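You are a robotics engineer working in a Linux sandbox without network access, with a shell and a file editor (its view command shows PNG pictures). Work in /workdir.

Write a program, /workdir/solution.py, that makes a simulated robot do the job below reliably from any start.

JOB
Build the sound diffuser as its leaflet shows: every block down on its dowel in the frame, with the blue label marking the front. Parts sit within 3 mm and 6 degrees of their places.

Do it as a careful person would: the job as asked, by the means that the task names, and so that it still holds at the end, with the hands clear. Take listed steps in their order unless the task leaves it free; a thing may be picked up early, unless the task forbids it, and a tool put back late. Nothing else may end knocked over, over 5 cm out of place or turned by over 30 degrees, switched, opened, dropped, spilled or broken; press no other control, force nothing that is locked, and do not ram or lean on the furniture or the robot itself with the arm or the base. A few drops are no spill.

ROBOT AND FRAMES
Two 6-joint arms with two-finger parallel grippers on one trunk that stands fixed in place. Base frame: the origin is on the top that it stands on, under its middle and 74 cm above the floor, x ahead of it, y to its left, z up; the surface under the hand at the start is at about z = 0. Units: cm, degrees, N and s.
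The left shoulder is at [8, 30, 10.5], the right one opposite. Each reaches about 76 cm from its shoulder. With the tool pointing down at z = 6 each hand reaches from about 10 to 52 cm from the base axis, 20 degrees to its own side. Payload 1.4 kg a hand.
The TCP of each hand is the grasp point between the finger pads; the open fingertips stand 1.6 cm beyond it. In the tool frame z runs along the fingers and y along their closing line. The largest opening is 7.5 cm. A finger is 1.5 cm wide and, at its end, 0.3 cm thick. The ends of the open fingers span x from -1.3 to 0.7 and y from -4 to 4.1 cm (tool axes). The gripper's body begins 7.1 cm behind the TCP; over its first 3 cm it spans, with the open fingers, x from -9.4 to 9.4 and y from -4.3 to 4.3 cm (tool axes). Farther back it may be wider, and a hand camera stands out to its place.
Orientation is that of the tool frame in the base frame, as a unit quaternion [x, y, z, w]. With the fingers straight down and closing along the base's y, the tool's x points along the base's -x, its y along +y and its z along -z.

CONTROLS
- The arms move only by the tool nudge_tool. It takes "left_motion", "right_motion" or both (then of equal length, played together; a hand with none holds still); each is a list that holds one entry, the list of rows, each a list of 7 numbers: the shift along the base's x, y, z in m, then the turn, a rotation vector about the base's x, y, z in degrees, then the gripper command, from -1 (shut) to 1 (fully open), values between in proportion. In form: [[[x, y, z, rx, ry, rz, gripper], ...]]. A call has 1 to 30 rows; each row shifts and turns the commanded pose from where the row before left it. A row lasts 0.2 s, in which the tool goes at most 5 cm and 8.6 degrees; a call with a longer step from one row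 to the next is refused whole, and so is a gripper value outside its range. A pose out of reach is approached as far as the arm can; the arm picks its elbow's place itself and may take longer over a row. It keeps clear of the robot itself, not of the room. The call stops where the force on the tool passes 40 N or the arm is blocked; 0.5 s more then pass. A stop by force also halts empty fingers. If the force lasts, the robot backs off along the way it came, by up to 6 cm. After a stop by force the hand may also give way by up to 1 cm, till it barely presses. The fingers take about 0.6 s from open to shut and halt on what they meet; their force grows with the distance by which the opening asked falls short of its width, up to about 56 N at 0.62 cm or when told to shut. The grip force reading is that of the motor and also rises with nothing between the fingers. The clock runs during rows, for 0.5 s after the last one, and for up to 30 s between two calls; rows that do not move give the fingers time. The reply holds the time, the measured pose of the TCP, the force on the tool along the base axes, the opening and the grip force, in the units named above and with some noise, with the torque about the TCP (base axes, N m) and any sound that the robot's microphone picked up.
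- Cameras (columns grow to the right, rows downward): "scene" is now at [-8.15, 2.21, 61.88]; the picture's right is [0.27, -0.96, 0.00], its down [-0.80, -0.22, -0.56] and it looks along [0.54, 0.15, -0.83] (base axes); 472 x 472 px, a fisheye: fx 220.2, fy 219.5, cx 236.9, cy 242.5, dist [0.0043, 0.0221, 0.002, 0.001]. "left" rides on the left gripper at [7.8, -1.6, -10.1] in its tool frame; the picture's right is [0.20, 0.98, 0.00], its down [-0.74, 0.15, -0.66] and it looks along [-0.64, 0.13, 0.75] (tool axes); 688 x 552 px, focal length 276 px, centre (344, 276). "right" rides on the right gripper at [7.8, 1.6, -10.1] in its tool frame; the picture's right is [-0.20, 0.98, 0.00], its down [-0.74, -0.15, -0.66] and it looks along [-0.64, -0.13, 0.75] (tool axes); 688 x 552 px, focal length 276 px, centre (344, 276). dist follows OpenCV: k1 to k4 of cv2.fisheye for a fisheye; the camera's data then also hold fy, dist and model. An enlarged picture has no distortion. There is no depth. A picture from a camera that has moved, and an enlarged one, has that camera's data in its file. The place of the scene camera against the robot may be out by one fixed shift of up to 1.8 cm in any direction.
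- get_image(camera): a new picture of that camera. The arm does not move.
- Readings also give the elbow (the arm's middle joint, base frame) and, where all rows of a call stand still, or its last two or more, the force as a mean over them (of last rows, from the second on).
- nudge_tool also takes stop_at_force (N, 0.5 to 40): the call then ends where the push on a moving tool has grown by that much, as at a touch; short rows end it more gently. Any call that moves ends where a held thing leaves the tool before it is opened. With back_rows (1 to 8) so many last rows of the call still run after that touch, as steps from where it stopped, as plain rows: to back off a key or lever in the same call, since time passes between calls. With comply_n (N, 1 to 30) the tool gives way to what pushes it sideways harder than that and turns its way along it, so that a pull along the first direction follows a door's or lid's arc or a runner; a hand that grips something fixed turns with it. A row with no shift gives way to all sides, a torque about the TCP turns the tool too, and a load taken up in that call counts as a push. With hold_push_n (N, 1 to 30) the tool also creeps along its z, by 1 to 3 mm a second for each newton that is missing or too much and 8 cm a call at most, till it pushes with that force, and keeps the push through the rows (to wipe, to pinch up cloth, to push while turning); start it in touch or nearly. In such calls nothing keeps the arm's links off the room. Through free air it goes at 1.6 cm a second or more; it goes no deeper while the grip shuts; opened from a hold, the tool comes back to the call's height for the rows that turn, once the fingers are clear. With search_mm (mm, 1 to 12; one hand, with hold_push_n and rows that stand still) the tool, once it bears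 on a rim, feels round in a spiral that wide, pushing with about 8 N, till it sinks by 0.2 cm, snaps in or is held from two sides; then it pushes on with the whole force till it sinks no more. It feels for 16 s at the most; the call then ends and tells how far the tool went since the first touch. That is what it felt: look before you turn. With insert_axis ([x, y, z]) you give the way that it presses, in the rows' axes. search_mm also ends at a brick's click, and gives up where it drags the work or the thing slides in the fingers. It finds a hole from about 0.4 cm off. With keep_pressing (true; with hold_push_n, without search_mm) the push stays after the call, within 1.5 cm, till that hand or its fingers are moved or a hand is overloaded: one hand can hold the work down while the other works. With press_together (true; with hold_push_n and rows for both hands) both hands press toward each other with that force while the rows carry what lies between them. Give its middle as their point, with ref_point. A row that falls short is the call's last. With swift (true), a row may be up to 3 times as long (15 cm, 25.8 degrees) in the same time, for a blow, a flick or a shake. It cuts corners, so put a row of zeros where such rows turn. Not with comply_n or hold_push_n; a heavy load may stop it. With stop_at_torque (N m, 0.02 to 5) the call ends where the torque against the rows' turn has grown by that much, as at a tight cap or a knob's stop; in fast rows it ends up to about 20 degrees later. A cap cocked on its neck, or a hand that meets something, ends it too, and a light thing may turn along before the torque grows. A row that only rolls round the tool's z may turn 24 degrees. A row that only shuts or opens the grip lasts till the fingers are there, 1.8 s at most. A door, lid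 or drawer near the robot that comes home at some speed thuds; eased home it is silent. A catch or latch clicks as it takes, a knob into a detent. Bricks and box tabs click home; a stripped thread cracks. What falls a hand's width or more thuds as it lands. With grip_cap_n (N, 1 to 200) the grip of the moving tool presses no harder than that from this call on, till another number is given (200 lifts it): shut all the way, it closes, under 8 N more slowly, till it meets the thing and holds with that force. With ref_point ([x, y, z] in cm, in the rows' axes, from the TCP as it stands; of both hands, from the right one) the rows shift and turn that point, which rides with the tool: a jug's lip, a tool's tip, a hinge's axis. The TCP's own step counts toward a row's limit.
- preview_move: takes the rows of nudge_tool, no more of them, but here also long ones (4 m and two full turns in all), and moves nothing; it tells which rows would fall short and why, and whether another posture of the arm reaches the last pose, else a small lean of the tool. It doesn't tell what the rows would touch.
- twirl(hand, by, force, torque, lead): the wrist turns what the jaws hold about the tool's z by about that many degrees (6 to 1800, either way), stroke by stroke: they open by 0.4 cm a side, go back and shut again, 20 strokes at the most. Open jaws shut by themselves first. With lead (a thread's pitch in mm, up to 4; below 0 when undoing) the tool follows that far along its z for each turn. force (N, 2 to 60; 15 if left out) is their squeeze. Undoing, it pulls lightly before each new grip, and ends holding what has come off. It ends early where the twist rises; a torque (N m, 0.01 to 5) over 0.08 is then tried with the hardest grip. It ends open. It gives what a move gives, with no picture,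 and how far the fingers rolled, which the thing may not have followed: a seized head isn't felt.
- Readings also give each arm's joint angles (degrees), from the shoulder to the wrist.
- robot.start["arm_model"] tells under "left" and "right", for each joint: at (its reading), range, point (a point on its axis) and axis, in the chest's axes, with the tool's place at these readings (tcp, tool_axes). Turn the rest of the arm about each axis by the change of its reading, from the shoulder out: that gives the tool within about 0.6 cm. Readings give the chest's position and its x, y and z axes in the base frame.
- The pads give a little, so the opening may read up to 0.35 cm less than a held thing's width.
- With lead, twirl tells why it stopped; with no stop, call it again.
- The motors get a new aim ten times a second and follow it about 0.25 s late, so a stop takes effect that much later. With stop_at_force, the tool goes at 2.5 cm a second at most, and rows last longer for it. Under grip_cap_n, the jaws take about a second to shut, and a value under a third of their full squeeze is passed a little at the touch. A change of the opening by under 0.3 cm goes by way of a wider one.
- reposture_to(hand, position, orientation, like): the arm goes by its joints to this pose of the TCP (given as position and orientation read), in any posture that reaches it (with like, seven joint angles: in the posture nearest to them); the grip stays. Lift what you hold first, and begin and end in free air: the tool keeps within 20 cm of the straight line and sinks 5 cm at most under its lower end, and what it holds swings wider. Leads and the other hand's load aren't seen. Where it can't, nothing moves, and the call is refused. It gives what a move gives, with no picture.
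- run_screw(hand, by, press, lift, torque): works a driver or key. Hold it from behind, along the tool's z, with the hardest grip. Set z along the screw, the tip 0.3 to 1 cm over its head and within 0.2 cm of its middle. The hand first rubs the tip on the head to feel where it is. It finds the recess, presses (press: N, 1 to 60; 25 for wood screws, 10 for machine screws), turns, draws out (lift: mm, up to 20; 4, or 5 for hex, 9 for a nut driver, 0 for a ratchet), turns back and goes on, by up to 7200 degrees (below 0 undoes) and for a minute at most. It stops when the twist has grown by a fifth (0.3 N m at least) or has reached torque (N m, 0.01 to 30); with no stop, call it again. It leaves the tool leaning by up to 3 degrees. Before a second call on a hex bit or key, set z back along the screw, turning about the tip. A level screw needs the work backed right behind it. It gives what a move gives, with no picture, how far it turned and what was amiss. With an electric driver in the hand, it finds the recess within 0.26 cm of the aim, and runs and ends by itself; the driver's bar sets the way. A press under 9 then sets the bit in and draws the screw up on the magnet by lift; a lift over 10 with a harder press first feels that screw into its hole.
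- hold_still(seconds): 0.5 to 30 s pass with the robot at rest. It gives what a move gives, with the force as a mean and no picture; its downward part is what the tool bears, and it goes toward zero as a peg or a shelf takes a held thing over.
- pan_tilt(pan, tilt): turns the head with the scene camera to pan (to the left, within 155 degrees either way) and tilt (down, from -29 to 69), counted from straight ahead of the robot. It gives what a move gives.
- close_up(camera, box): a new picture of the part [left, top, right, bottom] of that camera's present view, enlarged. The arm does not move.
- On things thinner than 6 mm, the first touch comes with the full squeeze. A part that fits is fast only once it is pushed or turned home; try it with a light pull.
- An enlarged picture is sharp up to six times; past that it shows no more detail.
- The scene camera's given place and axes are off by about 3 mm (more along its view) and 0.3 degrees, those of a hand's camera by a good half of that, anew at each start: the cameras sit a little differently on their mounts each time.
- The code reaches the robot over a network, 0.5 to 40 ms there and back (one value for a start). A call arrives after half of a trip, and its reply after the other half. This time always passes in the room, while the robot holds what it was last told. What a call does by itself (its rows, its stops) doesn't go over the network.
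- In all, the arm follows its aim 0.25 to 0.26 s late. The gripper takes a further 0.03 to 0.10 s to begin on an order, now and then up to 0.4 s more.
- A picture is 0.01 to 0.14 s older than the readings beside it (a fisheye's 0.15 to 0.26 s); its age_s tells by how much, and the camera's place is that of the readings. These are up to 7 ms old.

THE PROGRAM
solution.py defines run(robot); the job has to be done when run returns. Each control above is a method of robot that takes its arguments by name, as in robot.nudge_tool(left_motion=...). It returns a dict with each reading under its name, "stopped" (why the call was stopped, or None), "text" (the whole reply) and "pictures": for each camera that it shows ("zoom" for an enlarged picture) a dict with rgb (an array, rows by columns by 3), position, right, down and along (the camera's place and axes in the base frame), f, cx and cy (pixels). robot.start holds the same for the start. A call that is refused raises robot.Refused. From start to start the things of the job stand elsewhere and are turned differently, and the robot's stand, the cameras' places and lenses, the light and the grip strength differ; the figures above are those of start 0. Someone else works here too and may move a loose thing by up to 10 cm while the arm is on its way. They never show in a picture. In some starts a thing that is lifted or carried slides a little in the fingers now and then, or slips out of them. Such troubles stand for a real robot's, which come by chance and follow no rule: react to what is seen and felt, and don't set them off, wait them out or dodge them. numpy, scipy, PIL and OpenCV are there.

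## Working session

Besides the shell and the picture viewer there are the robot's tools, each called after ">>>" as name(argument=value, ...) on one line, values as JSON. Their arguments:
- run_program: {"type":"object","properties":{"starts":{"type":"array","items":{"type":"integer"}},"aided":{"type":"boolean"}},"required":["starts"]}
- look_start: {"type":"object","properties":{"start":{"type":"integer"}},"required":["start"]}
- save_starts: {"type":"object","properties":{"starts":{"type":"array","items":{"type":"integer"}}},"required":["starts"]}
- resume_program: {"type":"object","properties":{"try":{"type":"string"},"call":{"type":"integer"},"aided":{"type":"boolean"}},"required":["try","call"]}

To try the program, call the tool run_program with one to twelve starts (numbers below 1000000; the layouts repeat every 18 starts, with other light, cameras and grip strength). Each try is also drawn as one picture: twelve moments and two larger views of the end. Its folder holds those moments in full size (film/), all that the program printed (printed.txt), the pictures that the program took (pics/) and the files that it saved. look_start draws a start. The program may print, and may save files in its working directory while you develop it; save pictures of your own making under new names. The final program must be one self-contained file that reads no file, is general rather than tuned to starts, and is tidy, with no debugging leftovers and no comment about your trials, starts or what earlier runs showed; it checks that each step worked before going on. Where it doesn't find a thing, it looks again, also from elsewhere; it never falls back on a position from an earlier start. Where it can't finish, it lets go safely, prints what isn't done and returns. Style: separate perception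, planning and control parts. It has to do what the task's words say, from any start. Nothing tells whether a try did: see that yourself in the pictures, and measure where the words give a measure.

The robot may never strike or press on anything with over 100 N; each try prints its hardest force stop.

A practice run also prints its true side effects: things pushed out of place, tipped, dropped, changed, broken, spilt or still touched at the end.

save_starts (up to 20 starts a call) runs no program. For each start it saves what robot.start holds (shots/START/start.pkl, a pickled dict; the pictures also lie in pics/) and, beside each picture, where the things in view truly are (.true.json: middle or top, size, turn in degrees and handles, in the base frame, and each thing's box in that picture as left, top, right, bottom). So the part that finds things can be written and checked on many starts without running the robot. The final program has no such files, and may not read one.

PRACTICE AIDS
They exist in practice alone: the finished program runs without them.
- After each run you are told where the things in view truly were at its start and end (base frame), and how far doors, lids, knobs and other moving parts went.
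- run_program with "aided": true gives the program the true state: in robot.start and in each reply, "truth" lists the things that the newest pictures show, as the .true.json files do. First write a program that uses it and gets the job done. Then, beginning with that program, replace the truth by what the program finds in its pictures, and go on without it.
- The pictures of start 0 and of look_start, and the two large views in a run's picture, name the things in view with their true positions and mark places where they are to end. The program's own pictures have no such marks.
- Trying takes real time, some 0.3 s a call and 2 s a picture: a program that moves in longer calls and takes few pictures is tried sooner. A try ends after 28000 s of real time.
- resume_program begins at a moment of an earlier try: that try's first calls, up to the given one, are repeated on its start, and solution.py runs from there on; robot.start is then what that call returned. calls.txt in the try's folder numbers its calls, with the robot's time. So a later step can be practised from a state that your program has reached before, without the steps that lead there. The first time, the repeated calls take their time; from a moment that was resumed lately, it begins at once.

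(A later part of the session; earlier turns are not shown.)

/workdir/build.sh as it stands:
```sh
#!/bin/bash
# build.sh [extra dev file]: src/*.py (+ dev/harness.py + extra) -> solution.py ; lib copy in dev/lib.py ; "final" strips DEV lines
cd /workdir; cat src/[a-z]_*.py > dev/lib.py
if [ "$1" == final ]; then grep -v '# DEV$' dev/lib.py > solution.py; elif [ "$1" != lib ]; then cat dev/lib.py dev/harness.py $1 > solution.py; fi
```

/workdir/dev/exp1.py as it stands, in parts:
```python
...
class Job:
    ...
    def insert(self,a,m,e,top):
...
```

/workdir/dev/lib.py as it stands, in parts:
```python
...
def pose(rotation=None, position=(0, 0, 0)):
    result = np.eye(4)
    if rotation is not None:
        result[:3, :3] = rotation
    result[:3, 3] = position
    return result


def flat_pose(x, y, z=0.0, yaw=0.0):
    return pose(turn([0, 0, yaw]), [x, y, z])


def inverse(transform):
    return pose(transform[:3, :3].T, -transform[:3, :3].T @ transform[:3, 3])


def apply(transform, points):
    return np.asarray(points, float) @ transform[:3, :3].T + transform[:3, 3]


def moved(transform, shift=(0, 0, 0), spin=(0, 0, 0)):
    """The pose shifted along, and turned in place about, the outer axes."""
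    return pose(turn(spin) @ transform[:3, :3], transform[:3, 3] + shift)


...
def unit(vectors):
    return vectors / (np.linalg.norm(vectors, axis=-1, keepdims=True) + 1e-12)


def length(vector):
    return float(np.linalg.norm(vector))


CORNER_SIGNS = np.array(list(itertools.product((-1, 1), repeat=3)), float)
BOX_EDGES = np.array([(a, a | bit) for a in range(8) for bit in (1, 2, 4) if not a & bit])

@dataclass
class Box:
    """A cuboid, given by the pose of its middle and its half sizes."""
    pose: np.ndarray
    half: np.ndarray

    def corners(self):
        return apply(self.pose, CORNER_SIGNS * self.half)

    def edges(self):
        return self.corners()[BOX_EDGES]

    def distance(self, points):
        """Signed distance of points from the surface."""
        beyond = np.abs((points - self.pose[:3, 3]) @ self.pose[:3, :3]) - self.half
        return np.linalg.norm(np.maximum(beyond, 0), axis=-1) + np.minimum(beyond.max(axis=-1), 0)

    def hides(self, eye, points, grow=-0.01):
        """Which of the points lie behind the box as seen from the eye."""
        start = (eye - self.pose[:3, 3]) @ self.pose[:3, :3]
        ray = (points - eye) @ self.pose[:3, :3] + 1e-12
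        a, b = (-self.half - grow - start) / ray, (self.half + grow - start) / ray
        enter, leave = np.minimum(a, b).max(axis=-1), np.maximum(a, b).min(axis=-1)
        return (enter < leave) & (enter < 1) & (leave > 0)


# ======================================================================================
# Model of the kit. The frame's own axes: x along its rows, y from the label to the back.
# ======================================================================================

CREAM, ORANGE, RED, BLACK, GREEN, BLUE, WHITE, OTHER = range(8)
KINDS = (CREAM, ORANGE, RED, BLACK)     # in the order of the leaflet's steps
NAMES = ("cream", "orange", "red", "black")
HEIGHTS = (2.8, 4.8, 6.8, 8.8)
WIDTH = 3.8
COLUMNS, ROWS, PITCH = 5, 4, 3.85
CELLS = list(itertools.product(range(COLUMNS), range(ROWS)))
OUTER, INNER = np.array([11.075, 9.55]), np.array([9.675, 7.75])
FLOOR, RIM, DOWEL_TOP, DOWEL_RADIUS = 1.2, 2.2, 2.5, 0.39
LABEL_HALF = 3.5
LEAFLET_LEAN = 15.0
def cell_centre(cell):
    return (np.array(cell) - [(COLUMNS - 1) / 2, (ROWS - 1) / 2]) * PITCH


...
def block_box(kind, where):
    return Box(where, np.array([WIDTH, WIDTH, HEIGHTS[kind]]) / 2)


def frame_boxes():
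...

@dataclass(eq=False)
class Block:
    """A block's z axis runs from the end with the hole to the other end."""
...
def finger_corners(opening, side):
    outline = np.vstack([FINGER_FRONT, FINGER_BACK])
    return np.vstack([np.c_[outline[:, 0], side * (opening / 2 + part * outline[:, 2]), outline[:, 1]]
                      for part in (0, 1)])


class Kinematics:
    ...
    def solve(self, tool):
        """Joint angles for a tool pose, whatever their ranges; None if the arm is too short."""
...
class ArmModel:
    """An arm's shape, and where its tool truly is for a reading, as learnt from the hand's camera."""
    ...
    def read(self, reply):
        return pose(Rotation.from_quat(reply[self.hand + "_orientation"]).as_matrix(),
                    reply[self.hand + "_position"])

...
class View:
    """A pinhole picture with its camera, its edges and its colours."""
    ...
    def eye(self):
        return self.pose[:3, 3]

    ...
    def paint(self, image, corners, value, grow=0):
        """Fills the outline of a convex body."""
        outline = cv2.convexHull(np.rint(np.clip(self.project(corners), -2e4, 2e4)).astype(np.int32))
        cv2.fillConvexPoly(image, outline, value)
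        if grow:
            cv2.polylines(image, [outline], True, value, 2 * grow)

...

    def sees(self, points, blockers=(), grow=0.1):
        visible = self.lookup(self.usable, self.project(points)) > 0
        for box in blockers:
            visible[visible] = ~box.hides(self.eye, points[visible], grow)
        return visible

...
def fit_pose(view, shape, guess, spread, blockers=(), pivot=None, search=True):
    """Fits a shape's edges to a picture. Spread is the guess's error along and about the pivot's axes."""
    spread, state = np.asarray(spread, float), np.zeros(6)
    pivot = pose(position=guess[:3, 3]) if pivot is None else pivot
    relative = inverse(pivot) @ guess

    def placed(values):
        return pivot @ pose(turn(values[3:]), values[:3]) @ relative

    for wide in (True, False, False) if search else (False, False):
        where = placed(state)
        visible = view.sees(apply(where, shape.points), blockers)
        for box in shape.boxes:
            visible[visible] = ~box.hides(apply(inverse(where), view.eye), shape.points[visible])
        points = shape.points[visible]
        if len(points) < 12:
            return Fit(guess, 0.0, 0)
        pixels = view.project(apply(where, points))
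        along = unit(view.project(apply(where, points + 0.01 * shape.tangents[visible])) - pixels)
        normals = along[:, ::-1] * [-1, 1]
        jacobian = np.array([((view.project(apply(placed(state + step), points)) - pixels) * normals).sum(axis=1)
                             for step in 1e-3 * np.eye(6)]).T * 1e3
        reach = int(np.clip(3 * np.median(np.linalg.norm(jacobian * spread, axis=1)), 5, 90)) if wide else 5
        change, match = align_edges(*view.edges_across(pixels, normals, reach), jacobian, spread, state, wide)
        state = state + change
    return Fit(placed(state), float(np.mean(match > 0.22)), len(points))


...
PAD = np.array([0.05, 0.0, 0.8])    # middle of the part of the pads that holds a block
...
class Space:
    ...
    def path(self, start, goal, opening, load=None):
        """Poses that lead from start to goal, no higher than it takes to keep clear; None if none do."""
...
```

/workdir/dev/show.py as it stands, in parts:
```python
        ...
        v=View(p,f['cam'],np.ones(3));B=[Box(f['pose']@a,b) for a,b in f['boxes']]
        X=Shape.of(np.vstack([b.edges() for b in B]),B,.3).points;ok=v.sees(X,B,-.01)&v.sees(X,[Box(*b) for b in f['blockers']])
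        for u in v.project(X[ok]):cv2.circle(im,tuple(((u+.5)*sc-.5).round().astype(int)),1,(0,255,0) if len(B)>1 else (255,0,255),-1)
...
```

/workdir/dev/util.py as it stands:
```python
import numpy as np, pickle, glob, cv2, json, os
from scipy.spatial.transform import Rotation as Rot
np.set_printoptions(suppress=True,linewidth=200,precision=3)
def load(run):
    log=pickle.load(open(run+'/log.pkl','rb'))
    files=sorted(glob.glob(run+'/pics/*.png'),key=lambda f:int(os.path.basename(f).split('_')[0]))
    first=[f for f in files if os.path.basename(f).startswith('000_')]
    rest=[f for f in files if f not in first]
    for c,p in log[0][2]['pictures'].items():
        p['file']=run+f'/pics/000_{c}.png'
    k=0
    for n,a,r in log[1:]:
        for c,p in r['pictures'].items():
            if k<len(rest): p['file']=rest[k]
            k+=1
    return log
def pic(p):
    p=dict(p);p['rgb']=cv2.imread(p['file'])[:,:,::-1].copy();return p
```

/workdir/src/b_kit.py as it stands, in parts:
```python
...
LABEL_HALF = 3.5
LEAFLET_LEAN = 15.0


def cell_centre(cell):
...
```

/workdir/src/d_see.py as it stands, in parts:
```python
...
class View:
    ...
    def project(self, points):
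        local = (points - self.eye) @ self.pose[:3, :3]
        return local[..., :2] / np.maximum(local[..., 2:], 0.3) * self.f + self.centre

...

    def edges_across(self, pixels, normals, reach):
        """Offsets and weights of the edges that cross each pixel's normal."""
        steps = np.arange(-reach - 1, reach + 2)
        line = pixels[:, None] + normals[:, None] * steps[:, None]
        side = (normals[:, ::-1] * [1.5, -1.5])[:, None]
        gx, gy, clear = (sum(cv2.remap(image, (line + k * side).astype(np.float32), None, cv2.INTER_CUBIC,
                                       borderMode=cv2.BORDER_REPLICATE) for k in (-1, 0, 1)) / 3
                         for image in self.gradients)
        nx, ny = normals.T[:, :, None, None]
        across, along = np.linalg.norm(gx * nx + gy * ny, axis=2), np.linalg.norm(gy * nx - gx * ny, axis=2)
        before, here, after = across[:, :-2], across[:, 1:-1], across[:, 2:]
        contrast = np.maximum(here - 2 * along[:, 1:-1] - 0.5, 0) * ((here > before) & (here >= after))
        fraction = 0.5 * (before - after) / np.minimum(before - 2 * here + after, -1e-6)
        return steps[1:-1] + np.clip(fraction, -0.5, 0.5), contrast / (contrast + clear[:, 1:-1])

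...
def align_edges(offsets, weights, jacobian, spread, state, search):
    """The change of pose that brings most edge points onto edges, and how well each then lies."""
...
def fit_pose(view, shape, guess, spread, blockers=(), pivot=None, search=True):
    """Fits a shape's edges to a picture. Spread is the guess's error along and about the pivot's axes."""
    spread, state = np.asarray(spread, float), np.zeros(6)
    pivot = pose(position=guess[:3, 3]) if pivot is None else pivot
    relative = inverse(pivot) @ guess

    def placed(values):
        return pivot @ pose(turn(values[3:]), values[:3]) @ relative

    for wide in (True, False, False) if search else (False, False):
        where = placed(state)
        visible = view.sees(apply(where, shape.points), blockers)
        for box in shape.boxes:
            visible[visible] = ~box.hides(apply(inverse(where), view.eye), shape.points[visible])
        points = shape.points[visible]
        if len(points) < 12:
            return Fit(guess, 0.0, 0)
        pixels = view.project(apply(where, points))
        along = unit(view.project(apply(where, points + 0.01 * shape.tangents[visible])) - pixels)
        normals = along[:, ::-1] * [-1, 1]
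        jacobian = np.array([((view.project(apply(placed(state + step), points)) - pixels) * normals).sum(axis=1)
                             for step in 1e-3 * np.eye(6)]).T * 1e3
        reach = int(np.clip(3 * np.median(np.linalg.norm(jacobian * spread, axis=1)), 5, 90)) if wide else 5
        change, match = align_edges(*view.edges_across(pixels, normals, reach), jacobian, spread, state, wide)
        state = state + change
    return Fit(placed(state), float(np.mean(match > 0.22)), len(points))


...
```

View /workdir/v/a.png

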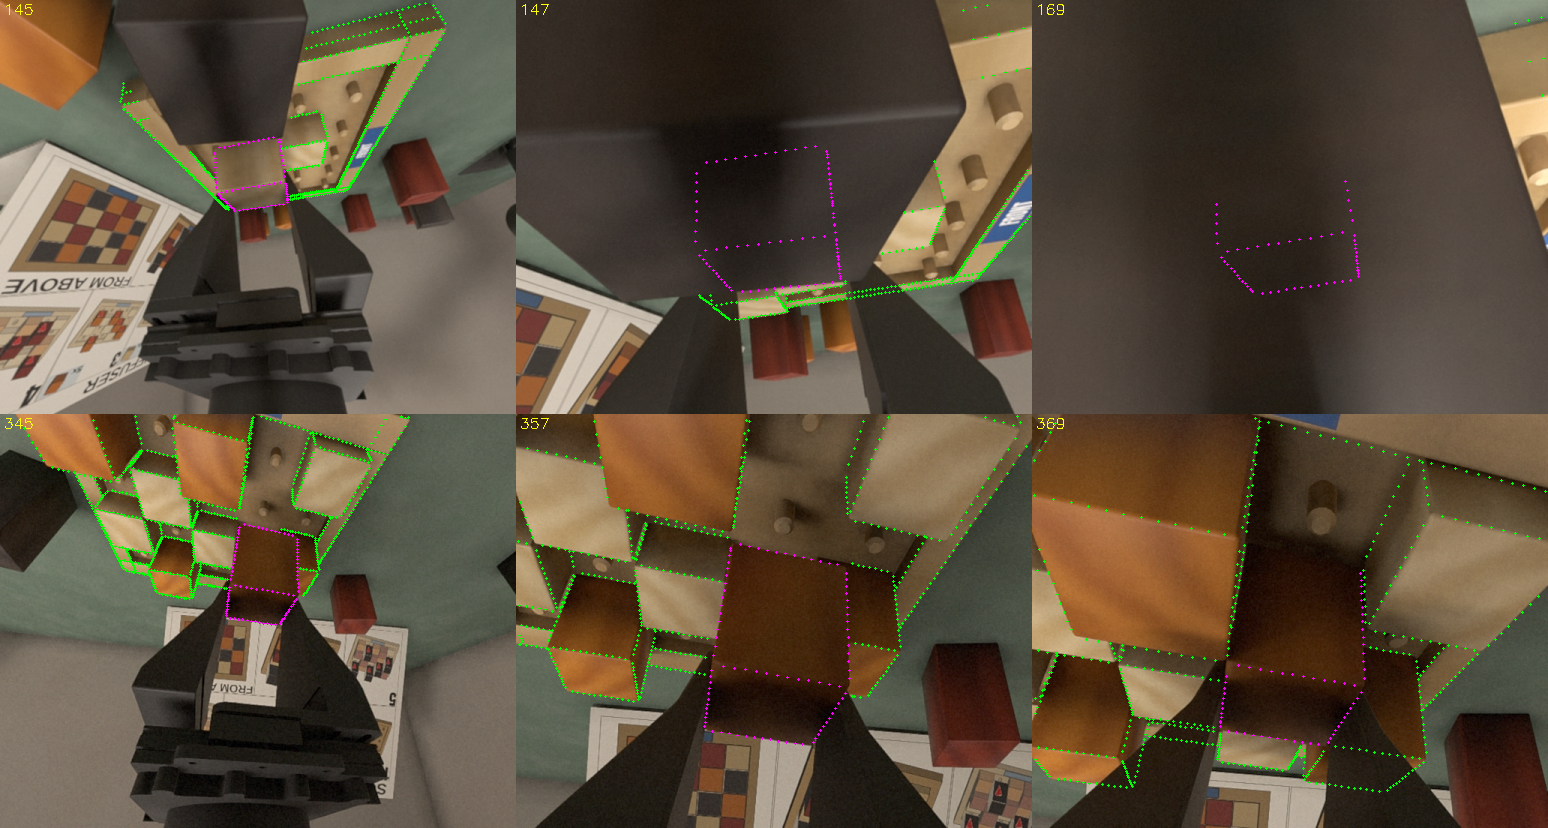

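```bash
cd /workdir && cat > dev/fric.py <<'E'
import sys;sys.path.insert(0,'dev')
from util import *
from lib import *
import matplotlib
E
python3 dev/fric.py; cat > dev/plot.py <<'E'
import numpy as np,cv2
def panels(items,cols,file='v/a.png',W=420,H=280):
    o=np.full(((len(items)+cols-1)//cols*H,cols*W,3),255,np.uint8)
    for k,(title,series) in enumerate(items):
        im=o[k//cols*H:(k//cols+1)*H,k%cols*W:(k%cols+1)*W]
        X=np.concatenate([np.asarray(s[0],float) for s in series]);Y=np.concatenate([np.asarray(s[1],float) for s in series])
        x0,x1,y0,y1=X.min(),X.max()+1e-9,Y.min(),Y.max()+1e-9
        f=lambda x,y:(int(40+(x-x0)/(x1-x0)*(W-50)),int(H-20-(y-y0)/(y1-y0)*(H-40)))
        cv2.rectangle(im,f(x0,y0),f(x1,y1),(150,150,150))
        if y0<0<y1:cv2.line(im,f(x0,0),f(x1,0),(200,200,200))
        if x0<0<x1:cv2.line(im,f(0,y0),f(0,y1),(200,200,200))
        for s,c in zip(series,[(200,0,0),(0,0,220),(0,150,0),(0,150,200),(150,0,150)]):
            for x,y in zip(*s[:2]):cv2.circle(im,f(x,y),2,c,-1)
        for t,p in((title,(45,14)),(f'{y1:.2f}',(0,25)),(f'{y0:.2f}',(0,H-20)),(f'{x0:.2f}',(35,H-5)),(f'{x1:.2f}',(W-50,H-5))):cv2.putText(im,t,p,0,.38,(0,0,0))
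    cv2.imwrite(file,o)
E
cat > dev/fric.py <<'E'
import sys;sys.path.insert(0,'dev')
from util import *
from lib import *
from plot import panels
log=load(sys.argv[1]);S=log[0][2];h='left';M=ArmModel(S,h);K=M.kinematics
cmd=M.read(S);print(cmd,S['left_position'],S['left_orientation']);q0=K.solve(cmd);D=[]
for n,k,r in log[1:]:
    if n=='nudge_tool' and h+'_motion' in k:
        rows=np.array(k[h+'_motion'][0])
        for w in rows:cmd=moved(cmd,w[:3]*100,w[3:6])
        q=K.solve(M.read(r));c=K.solve(cmd)
        if np.abs(rows[-2:,:6]).max()<1e-6 and len(rows)<12:D.append(np.r_[q-q0,c-q,r[h+'_wrist_force'],len(rows)])
        q0=q
D=np.array(D);print(len(D),[k for k in r]);print(log[40][2]['text'])
panels([(f'j{j}',[(np.clip(D[:,j],-1,1),D[:,6+j])]) for j in range(6)],3)
E
python3 dev/fric.py runs/008_start18
```

```text
[[-1.    -0.006  0.01  39.96 ]
 [-0.006  1.    -0.01  29.63 ]
 [-0.01  -0.01  -1.    13.02 ]
 [ 0.     0.     0.     1.   ]] [39.96, 29.63, 13.02] [-0.003, 1.0, -0.005, 0.005]
139 ['stopped', 'text', '5.00 times; it has an f, cx and cy of its own', 'truth', 'pictures', 'fits']
t: 92.5
left_position: [36.3, 16.23, 5.65]
left_orientation: [0.728, 0.679, -0.083, 0.051]
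left_wrist_force: [0.5, 0.8, 1.7]
left_mean force: [-0.03, 0.47, 1.09]
left_moment: [0.09, 0.0, 0.04]
left_opening: 3.66
left_grip_force: 55.8
left_joint angles: [25.9, 16.3, 0.0, 100.3, 61.3, 79.0, -68.0]
left_elbow: [14.52, 25.88, 35.79]
right_position: [31.73, -30.14, 60.45]
right_orientation: [0.004, 0.527, -0.001, 0.85]
right_wrist_force: [0.1, 0.0, 1.1]
right_mean force: [0.41, 0.26, 0.46]
right_moment: [0.04, 0.04, -0.03]
right_opening: 6.01
right_grip_force: 0.0
right_joint angles: [-0.2, -32.0, 0.0, 80.1, 15.5, 90.2, 0.3]
right_elbow: [-6.01, -29.98, 32.91]
left joints allow a turn about the tool's z of: [40.0, -200.0]
chest position: [-0.01, -0.01, 10.5]
chest axes: [[1.0, 0.0, 0.0], [0.0, 1.0, 0.0], [0.0, 0.0, 1.0]]
head pan, tilt: [15.0, 55.0]Traceback (most recent call last):
  File "/workdir/dev/fric.py", line 4, in <module>
    import matplotlib
ModuleNotFoundError: No module named 'matplotlib'
```

View /workdir/v/a.png

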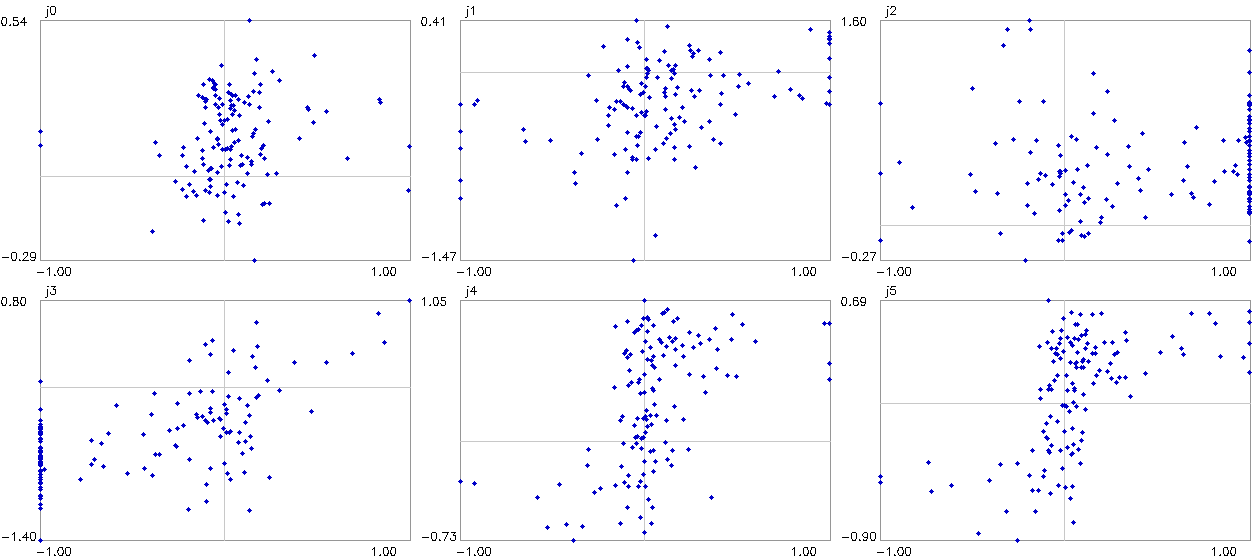

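```bash
cd /workdir && python3 - <<'E'
import re
s=open('src/b_kit.py').read()
a=s.index('@dataclass\nclass Shape');b=s.index('@dataclass(eq=False)\nclass Block')
s=s[:a]+'''@dataclass
class Shape:
    """Points on the edges of a thing, and its solid parts."""
    points: np.ndarray
    tangents: np.ndarray
    faces: np.ndarray       # normals of the two faces that meet in a rounded edge; zeros for a sharp one
    boxes: list

    @staticmethod
    def of(edges, boxes, spacing=0.25):
        samples = []
        for a, b, faces in edges:
            count = max(1, round(length(b - a) / spacing) - 1)
            samples.append((np.linspace(a, b, count + 2)[1:-1], [unit(b - a)] * count, [faces] * count))
        return Shape(*(np.concatenate(part) for part in zip(*samples)), boxes)

    def seen_from(self, eye):
        """Where the edge points appear to an eye (in the shape's axes), and which of them it sees."""
        visible = np.ones(len(self.points), bool)
        for box in self.boxes:
            visible[visible] = ~box.hides(eye, self.points[visible])
        facing = (self.faces * (eye - self.points)[:, None]).sum(axis=2, keepdims=True)
        shares = np.where((facing > 0).all(axis=1, keepdims=True), 1, np.abs(facing[:, ::-1]))
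        return self.points + ROUNDING * (unit((self.faces * shares).sum(axis=1)) - self.faces.sum(axis=1)), visible


def rounded_edges(box):
    sides = CORNER_SIGNS[BOX_EDGES].mean(axis=1)
    return [(a, b, (box.pose[:3, :3] * side).T[side != 0]) for (a, b), side in zip(box.corners()[BOX_EDGES], sides)]


def ring_edges(outline, height):
    ring = np.c_[outline, np.full(len(outline), height)]
    return [(a, b, np.zeros((2, 3))) for a, b in zip(ring, np.roll(ring, 1, axis=0))]


@lru_cache(maxsize=None)
def block_shape(kind):
    box = block_box(kind, np.eye(4))
    return Shape.of(rounded_edges(box), [box])


def frame_shape(seated):
    """The frame with the blocks (a box for each filled cell) that sit in it."""
    edges = []
    for half, height in ((OUTER, RIM), (INNER, RIM), (INNER, FLOOR)):
        edges += ring_edges(half * [[1, 1], [-1, 1], [-1, -1], [1, -1]], height)
    angles = np.radians(np.arange(0, 360, 30))
    circle = DOWEL_RADIUS * np.c_[np.cos(angles), np.sin(angles)]
    for cell in CELLS:
        edges += rounded_edges(seated[cell]) if cell in seated else ring_edges(cell_centre(cell) + circle,
                                                                              DOWEL_TOP - 0.12)
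    return Shape.of(edges, frame_boxes() + list(seated.values()))


'''+s[b:]
s=s.replace('WIDTH = 3.8\n','WIDTH, ROUNDING = 3.8, 0.1\n')
open('src/b_kit.py','w').write(s)
s=open('src/d_see.py').read()
s=s.replace('''        visible = view.sees(apply(where, shape.points), blockers)
        for box in shape.boxes:
            visible[visible] = ~box.hides(apply(inverse(where), view.eye), shape.points[visible])
        points = shape.points[visible]
''','''        points, visible = shape.seen_from(apply(inverse(where), view.eye))
        visible[visible] = view.sees(apply(where, points[visible]), blockers)
        points = points[visible]
''')
open('src/d_see.py','w').write(s)
s=open('dev/show.py').read()
s=s.replace("Shape.of(np.vstack([b.edges() for b in B]),B,.3)","Shape.of(sum([rounded_edges(b) for b in B],[]),B,.3)")
open('dev/show.py','w').write(s)
E
./build.sh lib; cat > dev/t_round.py <<'E'
import sys;sys.path.insert(0,'dev')
from util import *
import lib
from lib import *
log=load('runs/008_start18')
def seated_of(f):
    return {tuple(np.rint(a[:2,3]/PITCH+[2,1.5]).astype(int)):Box(a,b) for a,b in f['boxes'][5:]}
for r in (0,.1,.15,.2):
  lib.ROUNDING=r;E=[]
  for i in (61,87,128,190,218,256,296,329,369):
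    R=log[i][2];p=pic(R['pictures']['zoom']);fb,ff=R['fits'];v=View(p,fb['cam'],fb['gain'])
    tool=fb['pivot']@inverse(flat_pose(*PAD))
    for c in (finger_corners(3.66,-1),finger_corners(3.66,1)):v.paint(v.usable,apply(tool,c),0,grow=8)
    kind=HEIGHTS.index(round(fb['boxes'][0][1][2]*2,1));S=seated_of(ff)
    f=fit_pose(v,block_shape(kind),fb['pose'],[.3,.15,.3,1,4,1],[Box(ff['pose']@a,b) for a,b in ff['boxes']],pivot=fb['pivot'])
    g=fit_pose(v,frame_shape(S),ff['pose'],[.15,.15,.1,.4,.4,.4],[Box(*b) for b in ff['blockers']],pivot=ff['pivot'])
    rel=inverse(g.pose)@f.pose;foot=apply(rel,[0,0,-HEIGHTS[kind]/2]);cell=np.rint(foot[:2]/PITCH+[2,1.5])
    e=g.pose[:3,:3]@(foot-np.r_[cell_centre(cell),FLOOR]);ray=unit(f.pose[:3,3]-v.eye);side=unit(np.cross(ray,[0,0,1]))
    E.append([e@ray,e@side,e@np.cross(side,ray),f.support,g.support])
  E=np.array(E);print(r);print(E.T.round(2))
E
python3 dev/t_round.py;  python3 dev/show.py runs/008_start18 2 1.1 -n 256 296 329 200
```

```text
0
[[ 0.19  0.21 -0.03  0.17  0.18  0.13  0.35  0.29  0.22]
 [ 0.03 -0.03  0.02  0.06 -0.05  0.01 -0.03  0.1   0.03]
 [ 0.01 -0.    0.16  0.11  0.41  0.07  0.06  0.13  0.12]
 [ 0.86  0.95  0.57  0.93  0.77  0.82  0.97  0.85  0.75]
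 [ 0.82  0.85  0.71  0.8   0.75  0.72  0.65  0.65  0.62]]
0.1
[[ 0.07  0.09  0.11  0.05  0.11  0.14  0.16  0.07  0.18]
 [ 0.02 -0.05 -0.03  0.05 -0.05  0.04 -0.03  0.08 -0.02]
 [ 0.04  0.02  0.19  0.14  0.05  0.06  0.07  0.1   0.12]
 [ 0.86  0.88  0.52  0.93  0.78  0.82  0.95  0.94  0.68]
 [ 0.82  0.85  0.75  0.8   0.84  0.81  0.76  0.68  0.75]]
0.15
[[ 0.01  0.03  0.16 -0.13  0.06  0.1   0.09  0.02 -0.01]
 [ 0.01 -0.05 -0.03  0.02 -0.06  0.03 -0.03  0.06  0.02]
 [ 0.05  0.03  0.11  0.12  0.05  0.07  0.08  0.1   0.09]
 [ 0.82  0.93  0.94  0.75  0.78  0.86  0.92  0.9   0.58]
 [ 0.82  0.85  0.76  0.8   0.85  0.83  0.79  0.71  0.7 ]]
0.2
[[-0.12 -0.12  0.05 -0.2   0.01  0.05  0.02 -0.13 -0.06]
 [ 0.02 -0.04 -0.05  0.02 -0.06  0.01 -0.03  0.09  0.04]
 [ 0.04  0.02  0.22  0.13  0.06  0.07  0.09  0.06  0.08]
 [ 0.72  0.95  0.53  0.73  0.76  0.86  0.9   0.84  0.57]
 [ 0.82  0.85  0.74  0.8   0.8   0.83  0.78  0.73  0.69]]
```

View /workdir/v/a.png

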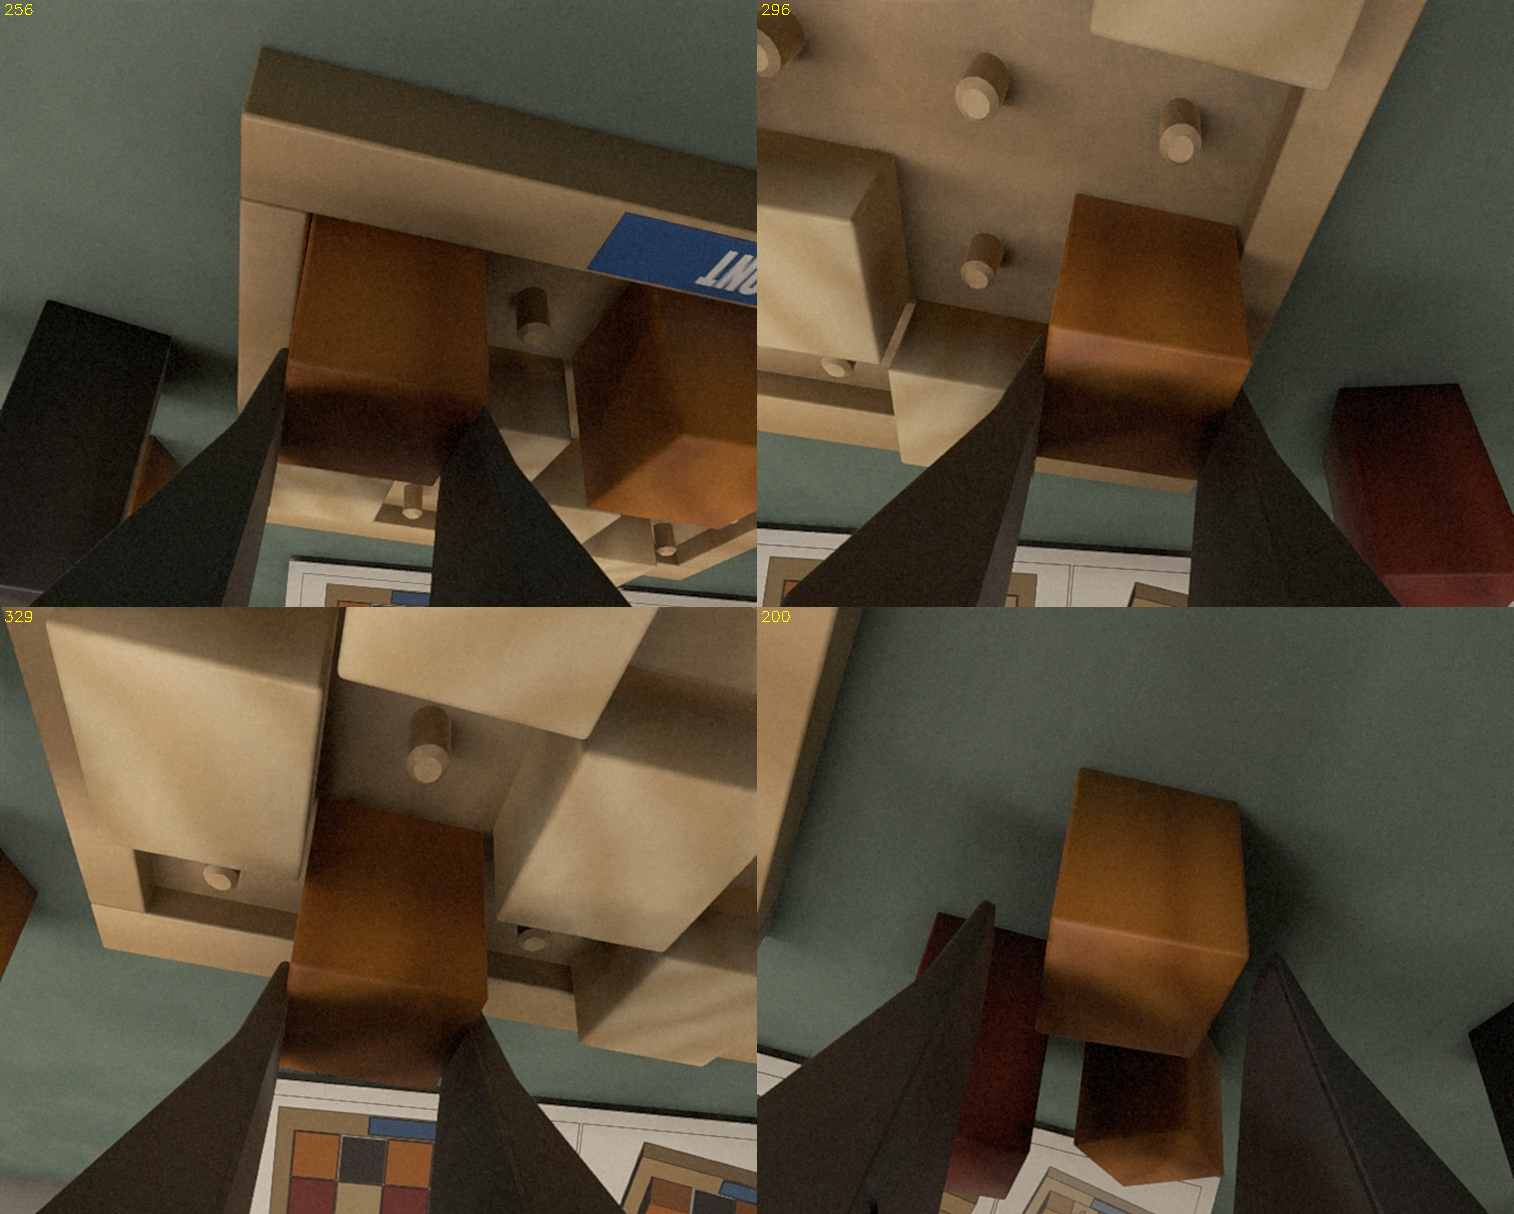

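```bash
cd /workdir && python3 - <<'E'
s=open('src/d_see.py').read()
s=s.replace('''    def edges_across(self, pixels, normals, reach):
        """Offsets and weights of the edges that cross each pixel's normal."""
        steps = np.arange(-reach - 1, reach + 2)
        line = pixels[:, None] + normals[:, None] * steps[:, None]
        side = (normals[:, ::-1] * [1.5, -1.5])[:, None]
        gx, gy, clear = (sum(cv2.remap(image, (line + k * side).astype(np.float32), None, cv2.INTER_CUBIC,
                                       borderMode=cv2.BORDER_REPLICATE) for k in (-1, 0, 1)) / 3
                         for image in self.gradients)
''','''    def edges_across(self, pixels, normals, reach, stretch):
        """Offsets and weights of the edges that cross each pixel's normal, judged over a stretch of them."""
        steps = np.arange(-reach - 1, reach + 2)
        line = pixels[:, None] + normals[:, None] * steps[:, None]
        side, count = (normals[:, ::-1] * [1.8, -1.8])[:, None], int(np.clip(stretch / 2.5, 1, 5))
        gx, gy, clear = (np.mean([cv2.remap(image, (line + k * side).astype(np.float32), None, cv2.INTER_CUBIC,
                                            borderMode=cv2.BORDER_REPLICATE) for k in range(-count, count + 1)], axis=0)
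                         for image in self.gradients)
''')
s=s.replace("np.maximum(here - 2 * along[:, 1:-1] - 0.5, 0)","np.maximum(here - 2 * along[:, 1:-1] - 0.5 / count ** 0.5, 0)")
s=s.replace("contrast / (contrast + clear[:, 1:-1])","contrast / (contrast + clear[:, 1:-1] / count ** 0.5)")
s=s.replace('''        along = unit(view.project(apply(where, points + 0.01 * shape.tangents[visible])) - pixels)
        normals = along[:, ::-1] * [-1, 1]
''','''        along = view.project(apply(where, points + EDGE_SPACING * shape.tangents[visible])) - pixels
        normals = unit(along)[:, ::-1] * [-1, 1]
''')
s=s.replace('''        change, match = align_edges(*view.edges_across(pixels, normals, reach), jacobian, spread, state, wide)
''','''        edges = view.edges_across(pixels, normals, reach, np.median(np.linalg.norm(along, axis=1)))
        change, match = align_edges(*edges, jacobian, spread, state, wide)
''')
open('src/d_see.py','w').write(s)
s=open('src/b_kit.py').read()
s=s.replace("def of(edges, boxes, spacing=0.25):","def of(edges, boxes):").replace("/ spacing) - 1)","/ EDGE_SPACING) - 1)").replace("LEAFLET_LEAN = 15.0\n","LEAFLET_LEAN = 15.0\nEDGE_SPACING = 0.25\n")
open('src/b_kit.py','w').write(s)
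E
sed -i 's/,B,.3).points/,B).points/' dev/show.py; sed -i 's/for r in (0,.1,.15,.2)/for r in (.1,.15)/; s/,f.support,g.support\])/,e[2],turn_vector(f.pose@inverse(g.pose@flat_pose(0,0,0,90*round(yaw_of(rel)\/90))))@side,f.support,g.support])/' dev/t_round.py; ./build.sh lib; python3 dev/t_round.py; python3 dev/t_see.py runs/006_start{0,6,13} | cut -c1-330
```

```text
0.1
[[ 0.08  0.09  0.15  0.09  0.12  0.13  0.16  0.09 -0.04]
 [ 0.02 -0.05 -0.01  0.05 -0.05  0.03 -0.03  0.08  0.01]
 [ 0.04  0.01  0.09  0.14  0.05  0.05  0.07  0.1   0.06]
 [-0.03 -0.06 -0.01  0.   -0.05 -0.04 -0.08  0.02  0.07]
 [ 0.97  0.53  0.55  1.59  0.38  0.65  1.49  0.93  1.65]
 [ 0.91  0.93  0.94  0.93  0.9   0.98  0.98  0.96  0.74]
 [ 0.84  0.92  0.79  0.83  0.84  0.84  0.81  0.7   0.76]]
0.15
[[ 0.02  0.03  0.15 -0.15  0.06  0.09  0.09  0.02 -0.05]
 [ 0.01 -0.05 -0.03  0.02 -0.06  0.03 -0.03  0.06  0.01]
 [ 0.05  0.02  0.11  0.11  0.06  0.06  0.08  0.1   0.08]
 [ 0.02 -0.01  0.    0.18 -0.   -0.01 -0.02  0.07  0.09]
 [ 1.16  0.7   0.8   0.81  0.5   0.81  1.67  1.41  1.95]
 [ 0.91  0.95  0.91  0.77  0.9   0.92  0.98  0.96  0.77]
 [ 0.84  0.92  0.79  0.83  0.84  0.85  0.84  0.73  0.73]]
runs/006_start0 [37.43 20.26  0.25] [ -0.19   0.11 -93.65] [38.4, 19.6, 1.3]
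rcbob/obcrc/borcr/crobo [56.4  15.13  0.  ] 5.017088961066662 1.788520097732544
20 [0.89 0.89 0.88 0.87 0.87 0.84 0.84 0.81 0.81 0.8  0.8  0.78 0.75 0.73 0.89 0.84 0.8  0.72 0.71 0.64] [(0, [44.9, -15.6], 0.7), (0, [20.8, 54.5], 0.71), (0, [30.2, 36.5], 0.64), (0, [23.8, -3.0], 0.54), (1, [45.5, 43.6], 0.72), (1, [45.7, 3.7], 0.4), (1, [45.5, 43.5], 0.71)] 3.9896509647369385
[-0.92  0.64 -0.01 -0.34] [0.12 0.1  0.06 1.51]
runs/006_start6 [38.3  37.36  0.58] [ -0.18   0.32 -82.53] [38.9, 38.3, 1.3]
rcbob/obcrc/borcr/crobo [54.28 27.63  0.  ] -1.8036020612500465 1.6752402782440186
20 [0.92 0.9  0.89 0.88 0.87 0.86 0.85 0.84 0.84 0.82 0.81 0.78 0.78 0.76 0.75 0.85 0.83 0.7  0.66 0.57] [(3, [14.1, 33.7], 0.57), (3, [15.3, 34.7], 0.4), (0, [34.0, 3.0], 0.66), (0, [29.0, 16.2], 0.56), (1, [49.3, 21.1], 0.66), (2, [23.8, 58.4], 0.66), (2, [26.9, 61.3], 0.35), (2, [21.9, 55.9], 0.36), (3, [14.1, 33.7], 0.57)] 4
[-0.57 -0.92 -0.01 -0.  ] [0.09 0.11 0.02 1.5 ]
runs/006_start13 [38.75 19.4  -0.1 ] [ -0.2   -0.   -14.05] [38.3, 19.1, 1.3]
rcbob/obcrc/borcr/crobo [55.16  1.01  0.  ] 2.210381703443929 1.5863468647003174
19 [0.9  0.9  0.89 0.89 0.87 0.87 0.86 0.84 0.81 0.81 0.8  0.77 0.76 0.75 0.74 0.89 0.74 0.69 0.66] [(2, [15.0, 38.9], 0.36), (2, [15.0, 38.9], 0.36), (0, [27.2, -3.4], 0.69), (0, [23.1, 55.3], 0.66), (0, [35.3, 48.9], 0.6), (1, [47.4, 1.0], 0.41), (2, [15.0, 38.9], 0.36), (3, [38.7, 53.0], 0.36)] 3.7944955825805664
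[ 0.77 -0.02  0.06  1.63] [ 3.13  6.08  0.93 20.87]
```

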